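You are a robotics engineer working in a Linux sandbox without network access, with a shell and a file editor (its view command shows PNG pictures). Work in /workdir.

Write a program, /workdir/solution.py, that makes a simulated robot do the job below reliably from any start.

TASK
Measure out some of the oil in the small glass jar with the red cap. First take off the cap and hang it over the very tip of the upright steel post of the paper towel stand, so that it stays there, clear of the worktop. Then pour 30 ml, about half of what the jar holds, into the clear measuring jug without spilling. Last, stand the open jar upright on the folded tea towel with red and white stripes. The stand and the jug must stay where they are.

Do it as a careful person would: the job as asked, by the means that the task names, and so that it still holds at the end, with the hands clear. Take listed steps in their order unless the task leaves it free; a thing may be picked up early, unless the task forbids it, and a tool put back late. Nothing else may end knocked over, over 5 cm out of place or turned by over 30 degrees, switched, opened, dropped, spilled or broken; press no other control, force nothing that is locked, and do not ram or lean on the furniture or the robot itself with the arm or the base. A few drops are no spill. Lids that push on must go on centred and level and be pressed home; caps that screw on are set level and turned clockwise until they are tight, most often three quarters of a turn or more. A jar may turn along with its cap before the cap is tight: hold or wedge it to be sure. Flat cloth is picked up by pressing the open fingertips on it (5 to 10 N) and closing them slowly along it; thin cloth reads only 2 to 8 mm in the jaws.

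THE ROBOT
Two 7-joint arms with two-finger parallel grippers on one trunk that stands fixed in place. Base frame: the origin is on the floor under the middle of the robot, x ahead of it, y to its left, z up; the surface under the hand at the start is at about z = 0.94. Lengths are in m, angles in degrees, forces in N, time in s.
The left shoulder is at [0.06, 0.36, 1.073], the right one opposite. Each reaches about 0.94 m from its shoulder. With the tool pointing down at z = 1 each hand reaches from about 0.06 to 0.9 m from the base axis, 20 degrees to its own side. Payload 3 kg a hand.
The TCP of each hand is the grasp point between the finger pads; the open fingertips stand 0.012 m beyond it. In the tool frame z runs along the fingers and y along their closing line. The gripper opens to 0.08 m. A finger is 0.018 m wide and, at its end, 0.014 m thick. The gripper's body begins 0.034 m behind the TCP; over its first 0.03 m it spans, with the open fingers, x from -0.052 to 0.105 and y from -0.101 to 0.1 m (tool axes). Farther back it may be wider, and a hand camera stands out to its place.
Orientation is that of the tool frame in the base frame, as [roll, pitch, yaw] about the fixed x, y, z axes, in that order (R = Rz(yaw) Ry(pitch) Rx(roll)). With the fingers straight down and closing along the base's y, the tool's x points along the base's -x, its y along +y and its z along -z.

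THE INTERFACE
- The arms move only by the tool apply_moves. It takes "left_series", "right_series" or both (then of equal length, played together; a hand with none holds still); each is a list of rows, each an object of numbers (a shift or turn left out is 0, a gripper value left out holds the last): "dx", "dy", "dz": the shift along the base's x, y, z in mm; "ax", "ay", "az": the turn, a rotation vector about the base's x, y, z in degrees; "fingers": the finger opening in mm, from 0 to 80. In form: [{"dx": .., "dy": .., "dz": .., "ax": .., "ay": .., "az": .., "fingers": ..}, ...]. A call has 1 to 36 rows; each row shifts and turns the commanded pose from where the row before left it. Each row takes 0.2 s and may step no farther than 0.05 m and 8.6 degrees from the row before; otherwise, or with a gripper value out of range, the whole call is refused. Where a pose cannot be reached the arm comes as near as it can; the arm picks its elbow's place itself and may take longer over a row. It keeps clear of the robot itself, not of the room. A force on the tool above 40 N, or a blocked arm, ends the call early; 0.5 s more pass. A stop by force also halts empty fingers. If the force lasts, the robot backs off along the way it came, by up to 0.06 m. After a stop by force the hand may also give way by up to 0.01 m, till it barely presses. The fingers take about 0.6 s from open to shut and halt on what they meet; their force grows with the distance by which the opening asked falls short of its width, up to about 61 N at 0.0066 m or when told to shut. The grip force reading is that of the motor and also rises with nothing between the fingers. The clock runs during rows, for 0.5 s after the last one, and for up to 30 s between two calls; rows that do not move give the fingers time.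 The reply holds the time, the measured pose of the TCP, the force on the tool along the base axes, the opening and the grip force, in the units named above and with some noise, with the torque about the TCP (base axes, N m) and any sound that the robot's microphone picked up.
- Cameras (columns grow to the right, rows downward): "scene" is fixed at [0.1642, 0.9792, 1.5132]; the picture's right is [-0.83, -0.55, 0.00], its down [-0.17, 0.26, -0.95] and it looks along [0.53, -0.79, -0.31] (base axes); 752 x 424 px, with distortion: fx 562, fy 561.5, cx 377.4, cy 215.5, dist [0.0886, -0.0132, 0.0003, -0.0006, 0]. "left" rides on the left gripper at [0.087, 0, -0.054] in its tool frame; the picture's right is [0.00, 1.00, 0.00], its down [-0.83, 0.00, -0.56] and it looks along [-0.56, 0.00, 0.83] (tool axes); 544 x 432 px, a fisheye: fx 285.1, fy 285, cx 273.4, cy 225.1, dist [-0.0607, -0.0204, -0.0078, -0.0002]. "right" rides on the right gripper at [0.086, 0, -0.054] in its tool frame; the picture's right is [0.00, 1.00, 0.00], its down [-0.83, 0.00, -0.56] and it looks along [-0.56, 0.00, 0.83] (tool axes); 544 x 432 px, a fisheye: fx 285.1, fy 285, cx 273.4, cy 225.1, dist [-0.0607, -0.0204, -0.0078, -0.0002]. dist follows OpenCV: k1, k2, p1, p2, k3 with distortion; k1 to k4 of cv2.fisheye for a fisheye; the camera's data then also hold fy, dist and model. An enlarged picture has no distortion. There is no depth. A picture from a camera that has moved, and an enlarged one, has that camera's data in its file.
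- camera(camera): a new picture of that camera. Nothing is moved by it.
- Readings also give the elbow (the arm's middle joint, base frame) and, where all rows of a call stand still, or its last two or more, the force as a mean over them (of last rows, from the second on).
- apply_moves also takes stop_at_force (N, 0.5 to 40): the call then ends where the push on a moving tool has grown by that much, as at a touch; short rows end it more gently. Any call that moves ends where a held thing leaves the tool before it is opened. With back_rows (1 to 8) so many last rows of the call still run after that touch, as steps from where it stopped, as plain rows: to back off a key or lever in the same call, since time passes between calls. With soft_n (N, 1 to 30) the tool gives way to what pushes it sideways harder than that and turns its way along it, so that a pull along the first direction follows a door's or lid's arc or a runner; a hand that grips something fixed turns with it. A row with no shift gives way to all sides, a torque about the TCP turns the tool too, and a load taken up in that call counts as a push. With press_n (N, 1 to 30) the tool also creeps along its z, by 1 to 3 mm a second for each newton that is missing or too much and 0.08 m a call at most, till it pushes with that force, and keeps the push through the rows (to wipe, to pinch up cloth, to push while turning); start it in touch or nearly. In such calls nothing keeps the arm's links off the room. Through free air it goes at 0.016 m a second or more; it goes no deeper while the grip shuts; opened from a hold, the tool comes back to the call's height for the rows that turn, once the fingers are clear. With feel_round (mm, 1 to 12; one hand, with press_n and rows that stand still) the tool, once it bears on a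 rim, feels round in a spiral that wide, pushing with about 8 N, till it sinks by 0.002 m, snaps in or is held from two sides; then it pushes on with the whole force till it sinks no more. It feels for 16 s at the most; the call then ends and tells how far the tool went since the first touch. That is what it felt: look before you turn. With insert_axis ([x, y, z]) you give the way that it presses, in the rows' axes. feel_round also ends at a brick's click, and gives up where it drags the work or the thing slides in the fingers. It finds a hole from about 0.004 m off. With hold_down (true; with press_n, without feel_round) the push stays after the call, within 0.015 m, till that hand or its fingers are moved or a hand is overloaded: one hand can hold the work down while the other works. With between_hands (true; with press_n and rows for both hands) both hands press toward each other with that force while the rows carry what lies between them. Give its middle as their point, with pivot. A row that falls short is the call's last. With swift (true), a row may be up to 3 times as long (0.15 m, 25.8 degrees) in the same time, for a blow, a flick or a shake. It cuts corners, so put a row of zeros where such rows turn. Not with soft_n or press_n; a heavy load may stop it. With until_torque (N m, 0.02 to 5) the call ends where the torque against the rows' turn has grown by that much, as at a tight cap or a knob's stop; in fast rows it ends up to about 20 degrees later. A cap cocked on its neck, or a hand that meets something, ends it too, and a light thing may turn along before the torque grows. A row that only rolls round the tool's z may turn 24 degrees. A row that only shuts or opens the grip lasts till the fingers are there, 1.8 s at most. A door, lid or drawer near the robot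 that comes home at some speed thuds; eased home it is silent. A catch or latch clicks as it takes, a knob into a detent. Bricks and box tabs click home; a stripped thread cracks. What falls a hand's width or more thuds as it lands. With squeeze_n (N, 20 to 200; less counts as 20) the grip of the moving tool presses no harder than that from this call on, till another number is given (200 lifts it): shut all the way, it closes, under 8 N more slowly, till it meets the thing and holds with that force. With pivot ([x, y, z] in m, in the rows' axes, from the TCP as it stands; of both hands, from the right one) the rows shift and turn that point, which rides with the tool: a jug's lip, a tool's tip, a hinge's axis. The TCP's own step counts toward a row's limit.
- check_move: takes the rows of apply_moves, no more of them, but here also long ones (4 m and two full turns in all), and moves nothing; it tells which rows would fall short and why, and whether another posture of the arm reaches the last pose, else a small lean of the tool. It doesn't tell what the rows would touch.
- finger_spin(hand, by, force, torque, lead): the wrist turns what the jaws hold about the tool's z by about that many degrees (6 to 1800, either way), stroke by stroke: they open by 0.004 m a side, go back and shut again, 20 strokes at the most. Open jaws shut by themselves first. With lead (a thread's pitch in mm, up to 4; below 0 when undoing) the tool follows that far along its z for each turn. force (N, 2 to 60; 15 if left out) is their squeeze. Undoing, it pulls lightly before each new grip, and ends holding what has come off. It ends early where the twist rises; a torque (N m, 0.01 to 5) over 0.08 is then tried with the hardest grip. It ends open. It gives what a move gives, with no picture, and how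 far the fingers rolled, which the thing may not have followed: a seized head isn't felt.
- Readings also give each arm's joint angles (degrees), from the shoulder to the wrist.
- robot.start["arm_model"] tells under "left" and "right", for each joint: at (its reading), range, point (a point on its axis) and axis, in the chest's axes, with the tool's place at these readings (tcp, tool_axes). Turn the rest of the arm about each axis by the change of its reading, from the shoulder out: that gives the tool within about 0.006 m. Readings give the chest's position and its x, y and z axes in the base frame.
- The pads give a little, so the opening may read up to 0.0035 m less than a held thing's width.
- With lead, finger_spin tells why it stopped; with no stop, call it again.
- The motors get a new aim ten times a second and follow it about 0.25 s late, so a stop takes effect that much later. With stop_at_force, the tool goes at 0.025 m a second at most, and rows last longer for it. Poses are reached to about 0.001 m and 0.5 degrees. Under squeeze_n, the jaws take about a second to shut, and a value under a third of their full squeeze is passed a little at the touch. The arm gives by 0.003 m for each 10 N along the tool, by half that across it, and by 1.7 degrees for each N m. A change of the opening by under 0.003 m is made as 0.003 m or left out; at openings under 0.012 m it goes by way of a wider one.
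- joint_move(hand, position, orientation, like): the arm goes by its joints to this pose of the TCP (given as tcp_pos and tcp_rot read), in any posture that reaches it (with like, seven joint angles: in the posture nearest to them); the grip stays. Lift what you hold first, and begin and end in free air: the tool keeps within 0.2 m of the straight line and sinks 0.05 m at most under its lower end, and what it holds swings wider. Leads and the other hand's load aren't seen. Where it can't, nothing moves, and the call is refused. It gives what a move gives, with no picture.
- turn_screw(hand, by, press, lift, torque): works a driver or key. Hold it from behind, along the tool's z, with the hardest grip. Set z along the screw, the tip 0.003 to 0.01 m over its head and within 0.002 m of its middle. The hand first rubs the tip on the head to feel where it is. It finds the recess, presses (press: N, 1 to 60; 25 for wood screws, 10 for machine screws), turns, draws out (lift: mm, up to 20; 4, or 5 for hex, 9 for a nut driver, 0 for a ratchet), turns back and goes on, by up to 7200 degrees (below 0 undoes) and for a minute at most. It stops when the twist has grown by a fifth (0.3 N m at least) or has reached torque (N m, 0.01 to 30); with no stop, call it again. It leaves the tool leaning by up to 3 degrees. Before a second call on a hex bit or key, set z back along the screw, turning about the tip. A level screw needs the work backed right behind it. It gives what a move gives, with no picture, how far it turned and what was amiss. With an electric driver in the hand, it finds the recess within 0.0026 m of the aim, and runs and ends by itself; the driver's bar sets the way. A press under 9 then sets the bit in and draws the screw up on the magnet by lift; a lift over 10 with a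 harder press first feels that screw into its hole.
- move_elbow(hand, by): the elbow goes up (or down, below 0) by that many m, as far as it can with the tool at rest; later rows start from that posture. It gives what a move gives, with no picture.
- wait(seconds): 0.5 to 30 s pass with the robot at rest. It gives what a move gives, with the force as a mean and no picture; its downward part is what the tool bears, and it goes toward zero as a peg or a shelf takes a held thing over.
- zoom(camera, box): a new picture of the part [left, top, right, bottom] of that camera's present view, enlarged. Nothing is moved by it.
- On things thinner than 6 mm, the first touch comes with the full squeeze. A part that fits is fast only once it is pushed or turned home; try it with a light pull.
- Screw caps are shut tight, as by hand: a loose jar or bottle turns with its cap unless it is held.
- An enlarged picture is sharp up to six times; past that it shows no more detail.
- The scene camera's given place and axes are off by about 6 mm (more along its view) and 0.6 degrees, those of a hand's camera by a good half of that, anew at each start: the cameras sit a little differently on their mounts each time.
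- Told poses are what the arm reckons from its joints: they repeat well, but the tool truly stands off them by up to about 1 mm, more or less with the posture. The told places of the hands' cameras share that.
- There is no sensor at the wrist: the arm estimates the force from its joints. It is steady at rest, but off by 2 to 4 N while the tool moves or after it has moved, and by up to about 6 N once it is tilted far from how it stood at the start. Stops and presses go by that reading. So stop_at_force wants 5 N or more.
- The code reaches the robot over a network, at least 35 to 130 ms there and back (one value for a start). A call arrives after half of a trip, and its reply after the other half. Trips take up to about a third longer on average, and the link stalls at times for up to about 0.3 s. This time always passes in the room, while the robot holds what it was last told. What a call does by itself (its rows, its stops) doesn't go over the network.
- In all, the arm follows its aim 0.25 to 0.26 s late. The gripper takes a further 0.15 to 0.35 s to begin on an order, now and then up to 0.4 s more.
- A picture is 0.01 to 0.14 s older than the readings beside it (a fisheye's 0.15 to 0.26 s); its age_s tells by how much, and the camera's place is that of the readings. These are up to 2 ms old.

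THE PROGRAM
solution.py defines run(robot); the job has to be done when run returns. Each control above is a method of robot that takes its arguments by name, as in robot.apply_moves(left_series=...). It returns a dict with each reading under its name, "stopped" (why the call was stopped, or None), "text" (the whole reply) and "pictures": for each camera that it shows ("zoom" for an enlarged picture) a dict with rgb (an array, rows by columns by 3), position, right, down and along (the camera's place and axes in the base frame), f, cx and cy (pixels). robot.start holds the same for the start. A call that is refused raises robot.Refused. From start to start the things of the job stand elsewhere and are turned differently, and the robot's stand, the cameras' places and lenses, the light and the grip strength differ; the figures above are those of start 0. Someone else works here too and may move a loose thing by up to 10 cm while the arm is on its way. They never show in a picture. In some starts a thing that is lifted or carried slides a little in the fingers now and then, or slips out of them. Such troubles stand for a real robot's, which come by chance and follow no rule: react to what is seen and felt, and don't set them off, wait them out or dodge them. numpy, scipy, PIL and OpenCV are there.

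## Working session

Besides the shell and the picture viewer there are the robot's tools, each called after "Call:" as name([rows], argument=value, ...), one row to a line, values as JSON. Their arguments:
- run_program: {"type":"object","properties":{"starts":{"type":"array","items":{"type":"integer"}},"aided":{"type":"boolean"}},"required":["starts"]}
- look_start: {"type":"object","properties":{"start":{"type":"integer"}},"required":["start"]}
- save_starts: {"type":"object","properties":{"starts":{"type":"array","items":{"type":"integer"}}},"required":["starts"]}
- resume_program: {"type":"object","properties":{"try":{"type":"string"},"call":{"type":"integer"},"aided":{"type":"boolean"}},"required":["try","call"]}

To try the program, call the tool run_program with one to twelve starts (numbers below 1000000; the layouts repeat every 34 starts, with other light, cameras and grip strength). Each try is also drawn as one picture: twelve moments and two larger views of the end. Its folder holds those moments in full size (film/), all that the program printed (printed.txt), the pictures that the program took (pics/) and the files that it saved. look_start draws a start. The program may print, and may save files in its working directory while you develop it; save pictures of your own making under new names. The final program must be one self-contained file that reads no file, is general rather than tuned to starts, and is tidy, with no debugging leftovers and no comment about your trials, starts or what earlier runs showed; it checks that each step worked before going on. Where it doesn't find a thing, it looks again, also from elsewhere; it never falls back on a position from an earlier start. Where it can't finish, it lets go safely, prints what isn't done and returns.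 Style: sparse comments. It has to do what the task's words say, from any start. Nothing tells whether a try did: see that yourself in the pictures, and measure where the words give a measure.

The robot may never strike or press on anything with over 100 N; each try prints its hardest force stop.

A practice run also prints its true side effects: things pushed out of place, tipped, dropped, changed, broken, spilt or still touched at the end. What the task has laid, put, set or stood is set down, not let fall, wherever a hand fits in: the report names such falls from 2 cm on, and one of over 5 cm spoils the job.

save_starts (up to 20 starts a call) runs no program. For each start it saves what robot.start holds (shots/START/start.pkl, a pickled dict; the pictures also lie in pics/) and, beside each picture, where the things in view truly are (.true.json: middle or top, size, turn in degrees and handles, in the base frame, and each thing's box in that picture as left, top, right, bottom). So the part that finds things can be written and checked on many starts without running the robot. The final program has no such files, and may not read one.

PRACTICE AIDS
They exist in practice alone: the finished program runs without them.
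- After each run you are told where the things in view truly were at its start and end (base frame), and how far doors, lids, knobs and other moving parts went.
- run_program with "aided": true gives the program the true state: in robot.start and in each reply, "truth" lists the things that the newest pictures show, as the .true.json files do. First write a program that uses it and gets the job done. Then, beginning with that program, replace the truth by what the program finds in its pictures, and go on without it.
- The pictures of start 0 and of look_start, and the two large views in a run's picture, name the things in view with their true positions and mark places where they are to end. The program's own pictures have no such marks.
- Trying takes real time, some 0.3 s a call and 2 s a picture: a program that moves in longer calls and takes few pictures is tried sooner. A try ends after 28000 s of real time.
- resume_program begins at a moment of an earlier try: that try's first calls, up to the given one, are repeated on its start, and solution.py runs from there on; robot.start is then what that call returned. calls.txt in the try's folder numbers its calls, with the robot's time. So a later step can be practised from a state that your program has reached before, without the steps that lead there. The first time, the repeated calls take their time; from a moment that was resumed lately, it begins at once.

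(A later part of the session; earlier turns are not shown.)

```bash
cd /workdir; ls; wc -l src/*; cat mk.sh; cat src/j_run.py
```

```text
__pycache__
fake.py
fake2.py
ff.sh
isl.pkl
lay.py
lg.py
mk.sh
mm.py
mont.py
old
pics
runs
shots
solution.py
src
start0
t10.py
t11.py
t12.py
t13.py
t14.py
t2.py
t4.py
t5.py
t6.py
t7.py
t8.py
t9.py
tv.py
ut.py
v
   67 src/a_geom.py
   97 src/b_arm.py
   49 src/c_cam.py
  146 src/d_plan.py
  135 src/e_rig.py
  338 src/f_find.py
  152 src/g_eyes.py
  141 src/h_hands.py
  511 src/i_job.py
  144 src/j_run.py
 1780 total
cd /workdir; python3 - <<'P'
import glob
open('solution.py','w').write("\n\n".join(open(f).read().strip("\n")+"\n" for f in sorted(glob.glob('src/*.py'))))
P
python3 -m py_compile solution.py; wc -l solution.py
import pickle, sys, time, traceback
_LOG = []
_TXT = []
DROP = "mix"
STOP = "pour"


def _say(*a):
    _TXT.append(" ".join(str(x) for x in a))
    with open("dev.txt", "a") as f:
        f.write(_TXT[-1] + "\n")


def _fmt(x):
    if isinstance(x, (tuple, list)):
        return "(" + " ".join(_fmt(y) for y in x) + ")"
    x = np.asarray(x)
    return "yaw%.0f" % azimuth_of(x[:, 0]) if x.shape == (3, 3) and abs(x[2, 2] - 1) < 1e-6 else str(np.round(x, 4).tolist())


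def _wrap(name):
    inner = globals()[name]

    def outer(*a, **k):
        t0 = time.time()
        r = inner(*a, **k)
        _say("     ", name, _fmt(r), "(%.1fs)" % (time.time() - t0))
        return r
    globals()[name] = outer


class DevJob(Job):
    def __init__(self, robot):
        self.T, self.n, self.dropped = {}, 0, False
        super().__init__(robot)
        self.note(robot.start)

    def note(self, r):
        for t in r.get("truth") or []:
            self.T[t["name"]] = t

    def stack(self):
        f, names = sys._getframe(2), []
        while f and f.f_code.co_name != "run":
            if f.f_code.co_name not in ("call", "play", "travel", "look"):
                names.append(f.f_code.co_name)
            f = f.f_back
        return "/".join(names[::-1])

    def draw_back(self):
        _say("DRAW BACK", sys._getframe(1).f_locals.get("reason"))
        if sys._getframe(1).f_locals.get("reason"):
            print("trouble at call", self.n, sys._getframe(1).f_locals.get("reason"))
        super().draw_back()

    def drop(self, hand):
        self.dropped = True
        self.robot.apply_moves(**{hand + "_series": [{"fingers": 60}, {}, {}, {}, {}, {}]})
        self.robot.apply_moves(**{hand + "_series": [{"fingers": 0}, {}, {}, {}]}, squeeze_n=200)
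        self.n += 2
        _say("DEV DROP")
        print("dev drop", DROP)
        self.call("wait", seconds=2)

    def give_to_holder(self):
        if DROP == "jar" and not self.dropped:
            p, R = self.told[self.capper]
            a = self.robot.start["left_tcp_pos"][0] * 1e4 * 37
            self.slide(self.capper, (p - 0.04 * UP, turn(heading(self.facing(self.capper, p) + 90 + a % 120 - 60), 38 if a % 2 < 1 else -38) @ R))
            self.drop(self.capper)
        super().give_to_holder()

    def see_post(self, hand, poses):
        if DROP == "cap" and not self.dropped:
            self.drop(hand)
        return super().see_post(hand, poses)

    def call(self, name, **k):
        try:
            r = super().call(name, **k)
        except Trouble as e:
            self.n += 1
            _say(self.n, self.stack(), name, "RAISED", e, self.reading["time_s"], self.reading["left_tcp_pos"], self.reading["right_tcp_pos"])
            raise
        self.note(r)
        self.n += 1
        if name not in ("wait", "camera", "zoom"):
            h = k.get("hand") or ("left" if "left_series" in k else "right")
            l, x = self.reading, ""
            if name == "joint_move":
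                x = "dq %.0f" % np.abs(np.array(k["like"]) - l[h + "_joint angles"]).max()
            if name == "finger_spin":
                x = r["text"][-110:].replace("\n", "|")
            for line in r["text"].split("\n"):
                if "sound" in line.lower() or "heard" in line.lower():
                    x += " " + line
            _say(self.n, self.stack(), name[:5], l["time_s"], h, l[h + "_tcp_pos"], "F", l[h + "_contact_force"], "w",
                 l["left_grip_width"], l["right_grip_width"], r["stopped"] or "", x)
        return r

    def look(self, hand, at=None, size=0.0):
        p = super().look(hand, at, size)
        _LOG.append(dict(tag=self.stack(), hand=hand, n=self.n, pic=p, T=dict(self.T), guess=at, held={h: tuple(v) for h, v in self.held.items()},
                         pose={h: self.pose(h) for h in OTHER}, island=self.island,
                         know={k: v for k, v in vars(self).items() if k in ("cap", "tip", "jug", "towel", "towel_axes", "loop", "jar_axis")}))
        with open("log.pkl", "ab") as f:
            pickle.dump(_LOG[-1], f)
        T = self.T
        _say(self.n, "  PIC", self.stack(), hand, {h: (self.base(h)).round(4).tolist() for h in self.held},
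             *(["TRUE foot", (np.array(T["spice jar"]["centre"]) - .0515 * UP).round(4).tolist(), T["spice jar"]["tilt"], T["spice jar"]["yaw"],
                "cap", (np.array(T["lid"]["centre"]) + .009 * UP).round(4).tolist(), T["lid"]["tilt"]] if "lid" in T and "spice jar" in T else []))
        return p

    def pour(self):
        if STOP == "pour":
            raise KeyError("dev stop")
        super().pour()

    def tip_jar(self, tilt):
        _say("TILT %.2f" % tilt)
        print("tilt %.2f" % tilt)
        super().tip_jar(tilt)

    def measure_oil(self, expected):
        level = super().measure_oil(expected)
        _say("LEVEL %.2f" % (level * 1000))
        print("level %.2f" % (level * 1000))
        return level


def run(robot):
    global DROP
    if DROP == "mix":
        DROP = ("jar", "cap")[round(robot.start["right_tcp_pos"][2] * 1e4) % 2]
    for name in "find_island find_cap find_lie find_stand find_jug find_handle find_towel fit_cap fit_ring fit_label fit_level fit_post fit_legs fit_held_cap".split():
        _wrap(name)
    job = DevJob(robot)
    try:
        job.run()
        print("end", job.n, "time", job.reading["time_s"])
    except KeyError as e:
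        print("KeyError", e)
    except Exception:
        print(traceback.format_exc()[-1200:])
```

```bash
cd /workdir; cat src/i_job.py
```

```text
# ---------------------------------------------------------------- the job

WANTED = 30.0
ML_PER_METRE = 1e6 * np.pi * OIL_RADIUS ** 2
# The height of the oil that stays in the jar when it is held at a tilt for five seconds.
KEPT_LEVELS, KEPT_AT_TILT = [0.008, 0.016, 0.022, 0.028, 0.0417, 0.066], [96, 91, 88, 85, 80, 71]
STATION = np.array([0.40, 0.0, 1.265])      # the jar's foot, where both hands work on it
GRIP_HEIGHT = {"left": 0.042, "right": 0.02}
BODY_TOP, NECK_GRIP, CAP_GRIP = 0.08, 0.099, 0.01


class Job(Hands):
    """Each step can be begun again from whatever a failed try has left."""

    def __init__(self, robot):
        super().__init__(robot)
        self.capper, self.holder = "right", "left"
        self.label_turned, self.opened, self.seated, self.full = False, False, True, None

    def prepare(self):
        """The right hand sees to the cap, unless the post is beyond it."""
        self.survey()
        self.home = self.cap - CAP_TOP * UP
        for hand, pitch in itertools.product(("right", "left"), (35, 22)):
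            if self.choose(hand, self.hang_options(hand, pitch), ("post", "alone"), seeds=60):
                self.capper, self.holder, self.hang_pitch = hand, OTHER[hand], pitch
                return
        raise Trouble("the post is out of reach")

    def bearer(self):
        for hand, load in self.held.items():
            if load.name == "jar":
                return hand
        raise Missing("the jar is no longer in a hand")

    def stand_by(self, hand):
        """Wait beside the station, looking at it."""
        options = []
        for swing in (0, -10, 10):
            axes = tool_axes(INWARD[hand] + swing, 0)
            place = STATION + GRIP_HEIGHT[hand] * UP
            options.append((abs(swing) / 20, [(place - 0.12 * axes[:, 2], axes), (place, axes)]))
        self.reach(hand, options, ("hand",))

    def show_jar(self, hand):
        """Hold the jar upright at the station, with the fingers pointing inward."""
        axes = righting(self.told[hand][1] @ self.held[hand].axis) @ self.told[hand][1]
        axes = turn(UP, INWARD[hand] - azimuth_of(axes[:, 2])) @ axes
        place = STATION - axes @ self.held[hand].base
        if gap(self.told[hand], (place, axes))[0] > 0.02:
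            self.reach(hand, [(0, [(place - 0.05 * axes[:, 2], axes), (place, axes)])], ("hand",))
        self.slide(hand, (place, axes))

    def sight_jar(self, hand):
        """Look at the open jar, which may have slid down in the other hand. Gives its foot and the picture."""
        foot = self.base(OTHER[hand])
        for size in (0.14, 0.2):
            picture = self.look(hand, foot + 0.055 * UP, size)
            seen, fit = fit_ring(picture, foot)
            if fit > 0.48:
                self.hold(OTHER[hand], "jar", np.r_[foot[:2], seen[2]])
                return seen, picture
        return None, None

    def take_jar(self, hand, height, radius, retreat):
        foot = self.base(OTHER[hand])
        place = foot + height * UP + 0.002 * self.told[hand][1][:, 2]
        if not self.approach(hand, place) or not self.shut_on(hand, radius):
            raise Trouble(f"the {hand} hand could not take the jar")
        self.hold(hand, "jar", foot)
        self.let_go(OTHER[hand], retreat)

    def pass_jar(self, hand, height=None):
        """This hand takes the jar by its body, if the other has it."""
        if self.bearer() == hand:
            return
        self.back_off(hand, 0.05)
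        self.show_jar(OTHER[hand])
        self.stand_by(hand)
        self.sight_jar(hand)
        free = [h for h in np.arange(0.016, 0.067, 0.001) if abs(h - self.grip_height(OTHER[hand])) > 0.0245]
        self.take_jar(hand, min(free, key=lambda h: abs(h - (height or GRIP_HEIGHT[hand]))), JAR_RADIUS, 0.09)

    # ------------------------------------------------------------ opening the jar

    def open_jar(self):
        if not self.held:
            self.pick_jar()
        if not self.label_turned:
            if self.held[self.bearer()].axis[2] > -0.75:
                self.take_by_cap()
            self.give_to_holder()
        self.unscrew()

    def pick_jar(self):
        hand, self.label_turned = self.capper, False
        self.park(self.holder)
        for _ in range(4):
            if self.last_seen is not None:
                self.find_jar([], hand, self.last_seen)
            if self.jar_axis[2] < 0.5:
                self.find_jar([], hand, self.cap - 0.05 * self.jar_axis)
            self.last_seen = self.cap
            if self.jar_axis[2] < 0.5:
                return self.pick_lying_jar()
            if self.grip_from_above():
                self.hold(hand, "jar", self.cap - CAP_TOP * UP)
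                del self.columns["jar"]
                self.shift(hand, 0.02 * UP, step=0.004)
                return self.shift(hand, 0.06 * UP)
        raise Trouble("the jar could not be picked up")

    def grip_from_above(self):
        hand = self.capper
        place, facing, options = self.cap - CAP_GRIP * UP, self.facing(hand, self.cap), []
        for pitch, swing, side in itertools.product((90, 70, 55), range(-140, 141, 20), (-90, 90)):
            first, axes = tool_axes(facing + swing + side, pitch), tool_axes(facing + swing, pitch)
            options.append(((90 - pitch) / 20 + (abs(swing) + abs(swing + side)) / 300,
                            [(place - 0.08 * first[:, 2], first), (place - 0.08 * axes[:, 2], axes), (place, axes)]))
        _, second, _ = self.reach(hand, options, ("jar",))
        if not self.centre_cap(hand, second) or not self.approach(hand, self.cap - CAP_GRIP * UP):
            return False
        top = self.see_cap(hand, self.cap, SHUT_CAP, 0.006 * LEVEL, 0.5)
        if top is not None and np.linalg.norm(top - self.cap) < 0.005 and self.shut_on(hand, CAP_RADIUS):
            return True
        self.grip(hand, 80)
        self.slide(hand, second)
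        return False

    def pick_lying_jar(self):
        way = self.jar_axis
        foot = self.cap - CAP_TOP * way
        grips = [(rank / 3 + abs(pitch - 90) / 15 + roll / 90, foot + height * way,
                  tool_axes(azimuth_of(way), pitch) @ turn(UP, roll))
                 for rank, height in enumerate((0.06, 0.02, 0.097)) for pitch in (90, 110, 70, 122, 58)
                 for roll in (0, 180)]
        self.take_fallen(self.capper, "jar", foot, way, grips)

    def take_by_cap(self):
        """Change a grip from the side for one from above, by which the jar can be turned."""
        self.pass_jar(self.holder, 0.048 if self.grip_height(self.bearer()) < 0.04 else 0.025)
        swings = (-90, 90) if self.grip_height(self.holder) < 0.028 else (0, -20, 20, 180)
        self.hold(self.capper, "jar", self.grip_cap(CAP_GRIP, swings, 0) - CAP_TOP * UP)
        self.let_go(self.holder, 0.09)

    def grip_cap(self, depth, swings, twist):
        """Shut the jaws on the cap of the jar in the other hand, from above and with room to twist. Gives its top."""
        hand = self.capper
        top = self.base(self.holder) + CAP_TOP * UP
        options = [(abs(swing) / 300, [(top + height * UP, tool_axes(INWARD[hand] + swing + roll, 90))
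                                       for height, roll in ((0.035, 0), (-depth, 0), (-depth, twist))])
                   for swing in swings]
        self.reach(hand, options, ("hand",))
        top = self.see_cap(hand, top, SHUT_CAP, np.diag([0.012, 0.012, 0.016]))
        if top is None or not self.approach(hand, top - depth * UP) or not self.shut_on(hand, CAP_RADIUS):
            raise Trouble("the cap could not be gripped")
        self.hold(self.holder, "jar", top - CAP_TOP * UP)
        return top

    def present(self, swings):
        """Bring the jar, held by its cap, to the station."""
        hand = self.capper
        options, now = [], self.told[hand][1]
        for penalty, swing in swings:
            axes = turn(UP, swing) @ righting(now @ self.held[hand].axis) @ now
            place = STATION - axes @ self.held[hand].base
            options.append((penalty, [(place, axes), (place - 0.04 * axes[:, 2], axes)]))
        self.reach(hand, options)

    def hanging_foot(self):
        """The foot of the jar that hangs by its cap, which may have slid down in the fingers."""
        hand = self.capper
        top = self.see_cap(hand, self.base(hand) + (CAP_TOP - 0.004) * UP, SHUT_CAP, [0.012 * UP], 0.25)
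        if top is not None:
            self.hold(hand, "jar", top - CAP_TOP * UP)
        return self.base(hand)

    def give_to_holder(self):
        """The label is turned to the left hand's side, so that the right camera will see the oil."""
        hand = self.holder
        inward = INWARD[self.capper] + 90 - azimuth_of(self.told[self.capper][1][:, 1])
        self.present([(abs(swing) / 100, inward + swing) for swing in range(-180, 180, 30)])
        for tolerance in (20, 30, 45, 181):
            self.stand_by(hand)
            foot = self.hanging_foot()
            label, seen, shown = fit_label(self.look(hand, foot + 0.055 * UP, 0.13), foot)
            wrong = (INWARD["right"] - label + 180) % 360 - 180
            if abs(wrong) < tolerance:
                break
            self.present([(abs(swing) / 20, wrong + swing) for swing in range(-45, 46, 15)])
        if shown > 0.5:
            self.lens_shift[hand] += (foot - seen) @ self.told[hand][1]
        self.take_jar(hand, GRIP_HEIGHT[hand], JAR_RADIUS, 0.04)
        self.label_turned = True

    def unscrew(self):
        """The cap is left resting loose on the jar, to be taken again from the side."""
        hand = self.capper
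        self.grip_cap(0.005, range(-180, 180, 30), 90)
        place, axes = self.told[hand]
        self.slide(hand, (place, turn(UP, 70) @ axes), swing=4)
        for _ in range(4):
            self.call("finger_spin", hand=hand, by=-720, lead=-3, force=GENTLE)
            self.told[hand] = self.pose(hand)
            if self.shut_on(hand, CAP_RADIUS, GENTLE) and not self.feel(hand, 0.012 * UP, 14):
                break
        else:
            raise Trouble("the cap did not come off")
        self.opened = True
        self.feel(hand, -0.03 * UP, 6)
        self.let_go(hand, 0.05)

    # ------------------------------------------------------------ hanging up the cap

    def hang(self):
        """A cap that has fallen goes back on the jar first, where it can be turned over and gripped anew."""
        hand = self.capper
        self.bearer()
        for _ in range(5):
            if hand in self.held:
                self.rest_cap()
            if not self.take_cap(self.hang_pitch if self.seated else 0):
                self.fetch_cap()
            elif self.seated:
                return self.hang_cap()
            else:
                self.see_held_cap(hand)
                self.hold(hand, "cap", self.base(hand) + CAP_HEIGHT * UP, -UP)
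        raise Trouble("the cap could not be gripped the right way up")

    def take_cap(self, pitch):
        """Take the loose cap off the jar from the side. False if it is not there."""
        hand = self.capper
        self.show_jar(self.holder)
        top = self.base(self.holder) + (LOOSE_CAP_TOP if self.seated else JAR_HEIGHT + CAP_HEIGHT) * UP
        now = azimuth_of(self.told[hand][1][:, 1]) - 90
        self.reach(hand, [(abs(swing) / 100, [(top + 0.055 * UP, tool_axes(now + swing, 90))])
                          for swing in range(-180, 180, 30)], ("hand",))
        top = self.see_cap(hand, top, RESTING_CAP if self.seated else LOOSE_CAP, np.diag([0.008, 0.008, 0.016]), 0.65)
        if top is None:
            return False
        options = []
        for swing in (0, -20, 20, -40, 40):
            axes, place = tool_axes(INWARD[hand] + swing, pitch), top - 0.007 * UP
            options.append((abs(swing) / 60, [(place - 0.07 * axes[:, 2], axes), (place, axes),
                                              (place + 0.04 * UP, axes)]))
        axes = self.reach(hand, options, ("hand",))[0][1]
        top = self.see_cap(hand, top, LOOSE_CAP, [0.006 * axes[:, 1], 0.008 * UP])
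        if top is None or not self.approach(hand, top - 0.007 * UP) or not self.shut_on(hand, CAP_RADIUS, GENTLE):
            raise Trouble("the loose cap could not be gripped")
        self.hold(hand, "cap", top - CAP_HEIGHT * UP)
        self.shift(hand, 0.04 * UP, step=0.005)
        self.back_off(hand, 0.06)
        return True

    def fetch_cap(self):
        hand = self.capper
        self.draw_back()
        self.park(self.holder)
        middle, axis = self.search("cap", lambda p: find_cap(p, self.free_places(), "cap"), 0.7, [], hand,
                                   self.last_seen)
        self.last_seen = middle
        facing, standing = self.facing(hand, middle), axis[2] > 0.5
        azimuths = facing + np.arange(-180, 180, 30) if standing else azimuth_of(axis) + np.array([0, 180])
        grips = [(abs(pitch - 90) / 20 - heading(azimuth) @ heading(facing), middle + 0.008 * UP * standing,
                  tool_axes(azimuth, pitch)) for azimuth in azimuths for pitch in (90, 72, 108, 122, 132)]
        self.take_fallen(hand, "cap", middle - CAP_HEIGHT / 2 * axis, axis, grips)
        self.park(hand)

    def rest_cap(self):
        """Set the cap on the jar's mouth. It sinks over the neck only if it is the right way up."""
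        hand = self.capper
        self.show_jar(self.holder)
        _, axes = self.carry_over(hand, self.base(self.holder) + JAR_HEIGHT * UP,
                                  self.upright_turns(hand, self.held[hand].axis), ("hand",))
        self.sight_jar(hand)
        self.see_held_cap(hand)
        mouth = self.base(self.holder) + JAR_HEIGHT * UP
        self.touch_down(hand, (mouth - axes @ self.held[hand].base, axes))
        on_rim = self.told[hand]
        if self.base(hand)[2] > mouth[2] - 0.006:
            self.call("apply_moves", **{hand + "_series": [{}, {}]}, press_n=8, feel_round=5, insert_axis=[0, 0, -1])
            self.told[hand] = self.pose(hand)
        self.seated = self.base(hand)[2] <= mouth[2] - 0.006
        if not self.seated:
            self.slide(hand, on_rim)
        self.let_go(hand, 0.05)

    def across_loop(self, azimuth):
        return 0 if self.loop is None else abs(np.sin(np.radians(azimuth - self.loop)))

    def hang_options(self, hand, pitch):
        """The cap balances best if the jaws, which centre it, close across the loop's plane."""
        options, tip = [], self.tip
        for swing in range(-75, 76, 15):
            azimuth = self.facing(hand, tip) + swing
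            axes, back = tool_axes(azimuth, pitch), tip + 0.03 * UP - 0.06 * heading(azimuth)
            places = [back + 0.06 * axes[:, 1], back, back - 0.06 * axes[:, 1], tip + 0.025 * UP,
                      tip - 0.007 * UP, tip - 0.007 * UP - 0.07 * axes[:, 2]]
            options.append((abs(swing) / 100 + 2 * self.across_loop(azimuth) ** 2, [(p, axes) for p in places]))
        return options

    def balance_cap(self):
        """Lower the cap until it bears on the tip with its very middle."""
        hand, borne = self.capper, False
        for _ in range(6):
            if not self.see_legs(hand) and not borne:
                raise Trouble("the post was not seen under the cap")
            off = (self.tip - self.base(hand)) * [1, 1, 0]
            if borne and abs(off @ heading(self.loop + 90)) < 0.0003:
                break
            self.shift(hand, off + 0.006 * borne * UP)
            met = self.feel(hand, (self.tip[2] - 0.024 - self.base(hand)[2]) * UP, 6)
            borne = met and self.base(hand)[2] < self.tip[2] - 0.011
            if not borne:
                self.shift(hand, (self.tip[2] + 0.014 - self.base(hand)[2]) * UP)
                self.see_held_cap(hand)
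        if not borne:
            raise Trouble("the cap did not go over the tip")

    def hang_cap(self):
        hand = self.capper
        for _ in range(5):
            first_look = self.loop is None
            poses = self.reach(hand, self.hang_options(hand, self.hang_pitch), ("post",))
            self.see_held_cap(hand)
            if not self.see_post(hand, poses[:3]):
                self.find_post([], hand, self.tip)
            elif not first_look or self.across_loop(azimuth_of(poses[0][1][:, 2])) < 0.6:
                break
        else:
            raise Trouble("the tip of the post was not seen")
        self.see_held_cap(hand)
        self.shift(hand, self.tip + 0.014 * UP - self.base(hand))
        self.balance_cap()
        self.last_seen = self.tip
        self.let_go(hand, 0.07, 22)
        if not self.cap_hangs(hand):
            raise Trouble("the cap did not stay on the post")

    # ------------------------------------------------------------ pouring

    def pour(self):
        """Pour a little short, measure, and top up."""
        self.pass_jar("left")
        level = self.measure_oil(0.05 if self.full is None else self.full - 0.012)
        self.full = self.full or level
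        goal, bias, spare = self.full - WANTED / ML_PER_METRE, 0.0, 0.005
        for _ in range(6):
            if (level - goal) * ML_PER_METRE < 1.5:
                break
            if self.grip_height("left") > 0.056:
                self.pass_jar("right")
                self.pass_jar("left")
            tilt = np.interp(goal + spare, KEPT_LEVELS, KEPT_AT_TILT) + bias
            self.tip_jar(tilt)
            level = self.measure_oil(goal + spare)
            bias, spare = tilt - np.interp(level, KEPT_LEVELS, KEPT_AT_TILT), 0.0003
        poured = (self.full - level) * ML_PER_METRE
        if abs(poured - WANTED) > 3:
            raise Trouble(f"{poured:.0f} ml were poured")
        print(f"Poured {poured:.1f} ml.")

    def measure_oil(self, expected):
        """The height of the oil in the jar, seen by the right camera from just below it."""
        self.show_jar("left")
        for swing in (0, 0, -20, 20):
            foot, options = self.base("left"), []
            for aside in (0, -10, 10):
                azimuth = INWARD["right"] + swing + aside
                eye = foot + (expected - 0.012) * UP - 0.17 * heading(azimuth)
                options.append((abs(aside) / 20, [(eye - tool_axes(azimuth, 34) @ LENS, tool_axes(azimuth, 34))]))
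            self.reach("right", options)
            self.call("wait", seconds=1.5)
            seen, picture = self.sight_jar("right")
            if seen is None:
                continue
            level, fit = fit_level(picture, seen, expected - 0.016, min(expected + 0.02, 0.068))
            if fit > 0.12:
                if 0.003 < seen[2] + level - picture["position"][2] < 0.024:
                    return level
                expected = level
        raise Trouble("the oil's level was not seen")

    def pour_pose(self, azimuth, tilt, away=0.0):
        """The left hand's pose that has the jar's lip over the jug and all of the jar above the rim."""
        _, foot, axis = self.held["left"]
        axes = tool_axes(azimuth, tilt)
        lip = foot + JAR_HEIGHT * axis + NECK_RADIUS * np.cross([0, 1, 0], axis)
        height = 0.019 + JAR_HEIGHT * max(0, np.cos(np.radians(tilt))) + away
        return self.jug - (0.008 + away / 3) * heading(azimuth) + height * UP - axes @ lip, axes

    def tip_jar(self, tilt):
        """Hold the jar over the jug at this tilt, once the jug has been seen to be there."""
        self.back_off("left", 0.05)
        for attempt in range(3):
            facing = self.facing("left", self.jug)
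            options = [(abs(swing + 45) / 200,
                        [self.pour_pose(facing + swing, t, away)
                         for t, away in ((25, 0.1), (55, 0.13), (55, 0), (75, 0), (95, 0))])
                       for swing in range(-120, 121, 15)]
            hover, high, low, _, _ = self.reach("left", options, ("jug",))
            self.slide("left", high)
            if attempt == 2 or self.jug_stayed("left"):
                break
            self.slide("left", hover)
            self.find_jug([], "left", self.jug)
        azimuth = azimuth_of(hover[1][:, 2])
        self.slide("left", low)
        if not self.play("left", [self.pour_pose(azimuth, t) for t in np.linspace(55, tilt, int(tilt / 1.5) - 35)]):
            self.call("wait", seconds=5)
        self.slide("left", low, swing=4)
        self.slide("left", hover)

    # ------------------------------------------------------------ standing the jar

    def stand(self):
        if self.grip_height(self.bearer()) < BODY_TOP:
            self.pass_jar("right")
            self.take_neck(self.towel_pitch())
        self.stand_jar()

    def towel_pitch(self):
        plans = [(self.choose("left", self.towel_options(pitch), ("worktop",)), pitch) for pitch in (50, 42, 60)]
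        plans = [(best[0] + abs(pitch - 50) / 30, pitch) for best, pitch in plans if best is not None]
        if not plans:
            raise Trouble("the towel is out of reach")
        return min(plans)[1]

    def take_neck(self, pitch):
        """The left hand takes the jar by its top, slanting, so that it can come down to the worktop."""
        self.show_jar("right")
        place, options = self.base("right") + NECK_GRIP * UP, []
        for swing in (0, -20, 20, -40, 40):
            axes = tool_axes(INWARD["left"] + swing, pitch)
            options.append((abs(swing) / 60, [(place - 0.07 * axes[:, 2], axes), (place, axes)]))
        self.reach("left", options, ("hand",))
        self.sight_jar("left")
        self.take_jar("left", NECK_GRIP, NECK_RADIUS if self.opened else CAP_RADIUS, 0.12)

    def towel_options(self, pitch):
        options = []
        facing = self.facing("left", self.towel)
        for along, across in itertools.product((0, 0.015, 0.03, 0.045, 0.06), (0, -0.025, 0.025)):
            shift = across * heading(facing + 90) - along * heading(facing)
            if (np.abs(shift @ self.towel_axes)[:2] > TOWEL_HALF - JAR_RADIUS - 0.01).any():
                continue
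            for swing in (0, -15, 15, -30, 30, -45, 45):
                axes, place = tool_axes(facing + swing, pitch), self.towel + shift + NECK_GRIP * UP
                places = [place + 0.16 * UP - 0.1 * heading(facing + swing), place + 0.11 * UP, place,
                          place - 0.035 * axes[:, 2], place - 0.035 * axes[:, 2] + 0.08 * UP]
                options.append((30 * np.linalg.norm(shift) + abs(swing) / 200, [(p, axes) for p in places]))
        return options

    def stand_jar(self):
        pitch = np.degrees(np.arcsin(-self.held["left"].axis[2]))
        for attempt in range(3):
            _, above, down, _, _ = self.reach("left", self.towel_options(pitch), ("worktop",))
            if attempt == 2 or self.towel_stayed("left"):
                break
            self.find_towel([], "left", self.towel)
        self.slide("left", above)
        self.touch_down("left", down)
        foot = np.r_[self.base("left")[:2], self.towel[2]]
        self.let_go("left", 0.035, 26)
        self.shift("left", 0.04 * UP)
        picture = self.look("left", foot + 0.06 * UP, 0.14)
        self.shift("left", 0.06 * UP)
        if fit_label(picture, foot)[2] < 0.25 and fit_ring(picture, foot)[1] < 0.35:
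            raise Missing("the jar was not seen standing")

    # ------------------------------------------------------------ the whole

    def lay_cap_down(self):
        hand = self.capper
        if hand in self.held and self.held[hand].name == "cap":
            facing = self.facing(hand, self.home)
            self.set_down(hand, self.home, [(abs(pitch - 90) / 10 + abs(swing) / 200, tool_axes(facing + swing, pitch))
                                            for pitch in (90, 70) for swing in range(-90, 91, 30)])
            self.park(hand)

    def put_jar_back(self):
        if any(load.name == "jar" for load in self.held.values()):
            if self.grip_height(self.bearer()) < BODY_TOP:
                self.pass_jar("right")
                self.take_neck(60)
            hand = self.bearer()
            self.set_down(hand, self.home, self.upright_turns(hand, self.held[hand].axis))

    def attempt(self, task, step):
        for _ in range(4):
            try:
                step()
                return True
            except Trouble as trouble:
                reason = trouble
            self.draw_back()
            if isinstance(reason, Missing):
                break
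        print(f"Not done: {task} ({reason}).")
        return False

    def run(self):
        if self.attempt("finding the things", self.prepare) and self.attempt("taking off the cap", self.open_jar):
            self.attempt("hanging the cap on the post", self.hang)
            self.attempt("putting the cap down", self.lay_cap_down)
            self.attempt("pouring 30 ml into the jug", self.pour)
            self.attempt("standing the jar on the towel", self.stand)
        else:
            print("Not done: hanging up the cap, pouring the oil, standing the jar on the towel.")
        self.attempt("putting the jar down", self.put_jar_back)
```

```bash
cd /workdir; cat src/a_geom.py src/b_arm.py src/c_cam.py src/d_plan.py
```

```text
"""Uncap the oil jar, hang the cap on the post, pour 30 ml into the jug, stand the jar on the towel."""
import collections
import contextlib
import itertools
import warnings

import cv2
import numpy as np
from scipy import ndimage, optimize
from scipy.sparse import csgraph
from scipy.spatial import distance
from scipy.spatial.transform import Rotation

UP = np.array([0.0, 0.0, 1.0])
OTHER = {"left": "right", "right": "left"}


class Trouble(Exception):
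    """A step could not be done."""


class Missing(Trouble):
    """A thing is gone, so that another try is of no use."""


# ---------------------------------------------------------------- geometry

def unit(v):
    v = np.asarray(v, float)
    return v / np.linalg.norm(v, axis=-1, keepdims=True)


def heading(azimuth):
    a = np.radians(azimuth)
    return np.stack([np.cos(a), np.sin(a), 0 * a], -1)


def azimuth_of(v):
    return float(np.degrees(np.arctan2(v[1], v[0])))


def turn(axis, degrees):
    return Rotation.from_rotvec(unit(axis) * np.radians(degrees)).as_matrix()


def righting(axis):
    """The least turn that brings a direction upright."""
    return turn(np.cross(axis, UP) + [1e-9, 0, 0], np.degrees(np.arccos(np.clip(axis[2], -1, 1))))


def tool_axes(azimuth, pitch):
    """Fingers pointing along azimuth and pitched down, closing level, camera on the lower side."""
    z = heading(azimuth) * np.cos(np.radians(pitch)) - UP * np.sin(np.radians(pitch))
    y = heading(azimuth + 90)
    return np.column_stack([np.cross(y, z), y, z])


def between(a, b, share):
    """The pose that lies a share of the way from pose a to pose b."""
    w = Rotation.from_matrix(b[1] @ a[1].T).as_rotvec()
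    return a[0] + share * (b[0] - a[0]), Rotation.from_rotvec(share * w).as_matrix() @ a[1]


def gap(a, b):
    """Distance in m and angle in degrees between two poses."""
    return np.linalg.norm(b[0] - a[0]), np.degrees(Rotation.from_matrix(b[1] @ a[1].T).magnitude())


# ---------------------------------------------------------------- arm model

STRAIGHT_UP = np.radians([0, 0, 0, 0, 0, 180, 0])
# Link number, centre from the shoulder with the arm straight up, radius.
LINK_BALLS = np.array([
    [2, 0, 0, .12, .06], [2, 0, 0, .17, .06],
    [3, 0, 0, .22, .06], [3, .03, .02, .27, .058], [3, .083, .06, .316, .056], [3, .083, .01, .316, .056],
    [4, .083, -.06, .316, .056], [4, .03, -.015, .37, .058], [4, 0, 0, .42, .06],
    [5, 0, 0, .47, .058], [5, 0, .04, .52, .05], [5, 0, .075, .57, .038], [5, 0, .085, .63, .04],
    [5, 0, .082, .7, .05], [5, 0, .035, .7, .054],
    [6, 0, -.005, .7, .05], [6, .045, 0, .69, .05], [6, .088, 0, .735, .046], [6, .088, 0, .69, .048]])
# Centre in the tool frame and radius; the last four are the fingers.
HAND_BALLS = np.array(
    [[0, y, z, .027] for y in (-.078, -.04, 0, .04, .078) for z in (-.056, -.08)]
    + [[0, 0, -.125, .047], [0, 0, -.16, .047], [0, .062, -.122, .028], [0, -.062, -.122, .028],
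       [-.036, 0, -.058, .025], [.09, 0, -.057, .02], [.06, 0, -.078, .013],
       [0, .047, 0, .013], [0, -.047, 0, .013], [0, .053, -.02, .016], [0, -.053, -.02, .016]])


class Arm:
    """Kinematics of one arm; every method takes a stack of postures in radians."""

    def __init__(self, start, hand):
        model = start["arm_model"][hand]
        axes, origin = np.array(start["chest axes"]).T, np.array(start["chest position"])
        self.limits = np.radians(model["range"]).T
        self.at = np.radians(model["at"])
        self.points = np.array(model["point"]) @ axes.T + origin
        self.axes = unit(np.array(model["axis"]) @ axes.T)
        self.tcp = axes @ model["tcp"] + origin
        self.tool = Rotation.from_matrix(axes @ np.array(model["tool_axes"]).T).as_matrix()
        self.shoulder = self.points[0]
        R, t = self.links(STRAIGHT_UP)
        link = LINK_BALLS[:, 0].astype(int)
        centres = np.einsum("sji,sj->si", R[0, link], LINK_BALLS[:, 1:4] + self.shoulder - t[0, link])
        self.ball_link = np.r_[link, np.full(len(HAND_BALLS), 7)]
        self.ball_at = np.vstack([centres, HAND_BALLS[:, :3] @ self.tool.T + self.tcp])
        self.radii = np.r_[LINK_BALLS[:, 4], HAND_BALLS[:, 3]]

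    def links(self, q):
        q = np.atleast_2d(q)
        R, t = [np.tile(np.eye(3), (len(q), 1, 1))], [np.zeros((len(q), 3))]
        for point, axis, angle in zip(self.points, self.axes, (q - self.at).T):
            K = np.cross(np.eye(3), axis)
            r = np.eye(3) + np.sin(angle)[:, None, None] * K + (1 - np.cos(angle))[:, None, None] * (K @ K)
            t.append(t[-1] + np.einsum("nij,nj->ni", R[-1], point - r @ point))
            R.append(R[-1] @ r)
        return np.stack(R, 1), np.stack(t, 1)

    def pose(self, q):
        R, t = self.links(q)
        return R[:, 7] @ self.tcp + t[:, 7], R[:, 7] @ self.tool

    def balls(self, q):
        R, t = self.links(q)
        return np.einsum("nsij,sj->nsi", R[:, self.ball_link], self.ball_at) + t[:, self.ball_link]

    def solve(self, pose, seeds, steps=60):
        """The postures nearest to the seeds that give the pose, and which of them truly do."""
        q = np.array(np.atleast_2d(seeds), float)
        low, high = self.limits[0] + 0.05, self.limits[1] - 0.05
        for _ in range(steps):
            R, t = self.links(q)
            tcp = R[:, 7] @ self.tcp + t[:, 7]
            twist = Rotation.from_matrix(pose[1] @ (R[:, 7] @ self.tool).transpose(0, 2, 1)).as_rotvec()
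            miss = np.hstack([pose[0] - tcp, 0.3 * twist])
            good = np.linalg.norm(miss, axis=1) < 3e-4
            if good.all():
                break
            axes = np.einsum("nkij,kj->nki", R[:, :7], self.axes)
            points = np.einsum("nkij,kj->nki", R[:, :7], self.points) + t[:, :7]
            J = np.concatenate([np.cross(axes, tcp[:, None] - points), 0.3 * axes], axis=2)
            step = (J @ np.linalg.solve(J.transpose(0, 2, 1) @ J + 2e-4 * np.eye(6), miss[..., None]))[..., 0]
            step *= np.minimum(1, 0.35 / (np.abs(step).max(1, keepdims=True) + 1e-9))
            q = np.clip(q + step * ~good[:, None], low, high)
        return q, good

    def follow(self, q, poses):
        """The postures along straight moves through the poses, and which of the runs get through."""
        q = np.atleast_2d(q)
        last = tuple(x[0] for x in self.pose(q[:1]))
        path, good = [q], np.ones(len(q), bool)
        for pose in poses:
            distance, angle = gap(last, pose)
            count = int(max(distance / 0.025, angle / 8)) + 1
            for share in np.arange(1, count + 1) / count:
                q, reached = self.solve(between(last, pose, share), q, steps=10)
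                good &= reached
                path.append(q)
            last = pose
        return np.stack(path, 1), good

    def slack(self, q):
        """How far the nearest joint is from its limit."""
        return np.minimum(q - self.limits[0], self.limits[1] - q).min(-1)


# ---------------------------------------------------------------- pictures

def project(picture, points):
    """Pixel places of points; those behind the camera fall far outside."""
    d = np.asarray(points, float) - picture["position"]
    x, y, z = d @ picture["right"], d @ picture["down"], d @ picture["along"]
    k = picture.get("dist")
    if picture.get("model") == "fisheye":
        r = np.hypot(x, y) + 1e-12
        t = np.arctan2(r, z)
        seen = t < 1.15
        scale = t * np.polyval([k[3], k[2], k[1], k[0], 1], t * t) / r
    else:
        seen = z > 0.5 * np.hypot(x, y) if k is not None else z > 1e-3
        scale = 1 / np.maximum(z, 1e-3)
        if k is not None:
            scale = scale * np.polyval([k[4], k[1], k[0], 1], (x * x + y * y) * scale ** 2)
    u = picture["cx"] + picture["f"] * x * scale
    v = picture["cy"] + picture.get("fy", picture["f"]) * y * scale
    return np.where(seen[..., None], np.stack([u, v], -1), -1e4)


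def sample(picture, points, image=None):
    """Colours at a two-dimensional array of points, nan where the picture shows nothing."""
    image = picture["rgb"] if image is None else image
    uv = project(picture, points).astype(np.float32)
    return cv2.remap(image.astype(np.float32), uv[..., 0], uv[..., 1], cv2.INTER_LINEAR,
                     borderValue=(np.nan,) * 4)


def level_grid(centre, half, step, z):
    """Points of a level square; rows run along x and columns along y."""
    ticks = np.arange(-round(half / step), round(half / step) + 1) * step
    x, y = np.meshgrid(centre[0] + ticks, centre[1] + ticks, indexing="ij")
    return np.dstack([x, y, np.full_like(x, z)])


def unhidden(picture, image):
    """The image with nan where the robot, its load or the lens's rim is in the way."""
    hidden = np.zeros(image.shape, np.uint8)
    for centre, radius in zip(*picture["balls"]):
        span = np.linalg.norm(centre - picture["position"])
        u, v = project(picture, centre)
        if span > 1.2 * radius and u > -1e3:
            cv2.circle(hidden, (int(u), int(v)), int(picture["f"] * np.arcsin(radius / span)), 1, -1)
    rows, columns = np.indices(image.shape)
    hidden[np.hypot(columns - picture["cx"], rows - picture["cy"]) > 0.93 * picture["f"]] = 1
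    return np.where(hidden, np.nan, image)

# ---------------------------------------------------------------- planning

WORKTOP = 0.94
# The island's furniture, from the worktop's front corner: x range, y range, top.
FURNITURE = np.array([[0.495, 1.10, -3.0, 0.105, 1.14],     # raised bar
                      [0.055, 0.39, -0.84, -0.39, 1.08],    # dish rack
                      [0.000, 0.50, -3.0, -0.84, 1.35]])    # pots and tap
MAST = (-0.05, 0.0, 0.045, 1.7)
LEAST_ROOM = 0.008
GOOD_ROOM = 0.04
LEAST_UPRIGHT = np.cos(np.radians(35))
ELBOW_UP = np.radians([15, -15, 0])


class Planner:
    """Chooses postures and paths that keep clear of the room and of the other arm."""

    def __init__(self, start):
        self.arms = {hand: Arm(start, hand) for hand in OTHER}
        self.q = {hand: np.radians(start[hand + "_joint angles"]) for hand in OTHER}
        self.load = {hand: np.zeros((0, 4)) for hand in OTHER}
        self.island = None
        self.columns = {"mast": [MAST]}      # name: rows of x, y, radius, top
        self.random = np.random.default_rng(1)

    def balls(self, hand, q):
        arm, load = self.arms[hand], self.load[hand]
        tcp, axes = arm.pose(q)
        held = tcp[:, None] + np.einsum("nij,sj->nsi", axes, load[:, :3])
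        return np.hstack([arm.balls(q), held]), np.r_[arm.radii, load[:, 3]]

    def room(self, hand, q, meeting=()):
        """The least clearance of each posture. What is named in meeting may touch fingers and load."""
        arm = self.arms[hand]
        at, radii = self.balls(hand, q)
        body = slice(0, len(arm.radii) - 4)
        z = at[..., 2]

        def least(name, distance):
            return (distance - radii)[:, body if name in meeting else slice(None)].min(1)

        def outside(*excess):
            excess = np.stack(excess)
            return np.linalg.norm(np.maximum(excess, 0), axis=0) + np.minimum(excess.max(0), 0)

        found = [least("worktop", z - WORKTOP)]
        if self.island is not None:
            x, y = np.moveaxis((at - self.island[0]) @ self.island[1], -1, 0)[:2]
            found += [least("furniture", outside(np.maximum(x0 - x, x - x1), np.maximum(y0 - y, y - y1), z - top))
                      for x0, x1, y0, y1, top in FURNITURE]
        for name, columns in self.columns.items():
            found += [least(name, outside(np.hypot(at[..., 0] - x, at[..., 1] - y) - radius, z - top))
                      for x, y, radius, top in columns]
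        if "alone" not in meeting:
            others, other_radii = self.balls(OTHER[hand], self.q[OTHER[hand]])
            if "hand" in meeting:
                others, other_radii = others[:, body], other_radii[body]
            apart = distance.cdist(at.reshape(-1, 3), others[0]) - other_radii
            found.append(least("hand", apart.min(1).reshape(z.shape)))
        trunk = arm.shoulder - np.outer([0, 0.1, 0.2], UP)
        far = np.r_[arm.ball_link, np.full(len(self.load[hand]), 7)] >= 6
        own = np.concatenate([at[:, :3], np.broadcast_to(trunk, (len(at), 3, 3))], axis=1)
        apart = np.linalg.norm(at[:, far, None] - own[:, None], axis=-1) - radii[far, None] - 0.075
        return np.min(found + [apart.min((1, 2))], axis=0)

    def seeds(self, hand, count):
        arm = self.arms[hand]
        spread = self.random.uniform(-1, 1, (count, 7)) * np.radians([70, 45, 70, 45, 120, 50, 150])
        return np.vstack([self.q[hand], spread + np.radians([20, 0, 0, 90, 0, 60, -45])]).clip(*arm.limits)

    def choose(self, hand, options, meeting=(), seeds=24):
        """Of (penalty, poses) options, the best one and the posture to begin its straight moves in."""
        arm, best = self.arms[hand], None
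        for index in sorted(range(len(options)), key=lambda i: options[i][0]):
            penalty, poses = options[index]
            if best is not None and penalty >= best[0]:
                break
            if max(np.linalg.norm(p - arm.shoulder) for p, _ in poses) > 0.945:
                continue
            q, good = arm.solve(poses[-1], self.seeds(hand, seeds), steps=40)
            q = q[good & (q[:, 3] > np.radians(36))]
            if len(q):
                q = q[self.room(hand, q, meeting) > LEAST_ROOM]
            if not len(q):
                continue
            path, good = arm.follow(q, poses[-2::-1])
            room = self.room(hand, path.reshape(-1, 7), meeting).reshape(path.shape[:2]).min(1)
            good &= (room > LEAST_ROOM) & (path[..., 3].min(1) > np.radians(36))
            cost = (penalty + 3 * np.maximum(0, 1 - room / GOOD_ROOM) ** 2
                    + 2 * np.maximum(0, 1 - arm.slack(path).min(1) / 0.3) ** 2
                    + 0.15 * np.linalg.norm(path[:, -1] - self.q[hand], axis=1)
                    + 0.25 * np.square(path[:, -1, :3] - ELBOW_UP).sum(1))
            for i in np.flatnonzero(good):
                if best is None or cost[i] < best[0]:
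                    best = (cost[i], index, path[i, -1], room[i])
        return best

    def route(self, hand, goal, upright=None):
        """Postures that lead to the goal by straight moves of the joints, with a load's axis kept upright."""
        ends = np.array([self.q[hand], goal])
        at_ends = self.room(hand, ends) - 0.004

        def rise(q):
            return (self.arms[hand].pose(q)[1] @ upright)[:, 2].min()

        def free(a, b, margin):
            q = np.linspace(a, b, int(np.abs(b - a).max() / 0.04) + 2)
            if upright is not None and rise(q) < min(LEAST_UPRIGHT, rise(ends) - 0.02):
                return False
            need = (at_ends + 0.04 * np.abs(q[:, None] - ends).max(-1)).min(1)
            return (self.room(hand, q) >= np.minimum(margin, need)).all()

        for margin, count in ((0.04, 0), (0.04, 8), (0.025, 20), (0.012, 40)):
            vias = self.vias(hand, ends, upright, count)
            nodes = np.vstack([ends, vias[self.room(hand, vias) > margin]]) if len(vias) else ends
            lengths, checked = distance.cdist(nodes, nodes) + 0.5, set()
            while len(checked) < 300:
                before = csgraph.dijkstra(lengths, indices=0, return_predecessors=True)[1]
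                if before[1] < 0:
                    break
                path = [1]
                while path[0]:
                    path.insert(0, before[path[0]])
                for edge in set(zip(path, path[1:])) - checked:
                    checked.add(edge)
                    if not free(*nodes[list(edge)], margin):
                        lengths[edge] = 0
                        break
                else:
                    return list(nodes[path[1:]])
        return None

    def vias(self, hand, ends, upright, count):
        """Postures between two others, with the hand drawn up and back."""
        arm, found = self.arms[hand], [np.zeros((0, 7))]
        for q in np.repeat(np.linspace(*ends, 5), count, axis=0):
            tcp, axes = (x[0] for x in arm.pose(q))
            if upright is not None:
                axes = righting(axes @ upright) @ axes
            up, back, inward = self.random.uniform(0, 1, 3) ** 2
            tcp = tcp + 0.2 * up * UP - 0.1 * back * axes[:, 2] + 0.25 * inward * (arm.shoulder - tcp)
            pose = tcp + self.random.normal(0, 0.02, 3), turn(UP, self.random.normal(0, 12)) @ axes
            q, good = arm.solve(pose, q + self.random.normal(0, 0.15, (2, 7)), steps=20)
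            found.append(q[good][:1])
        return np.vstack(found)
```

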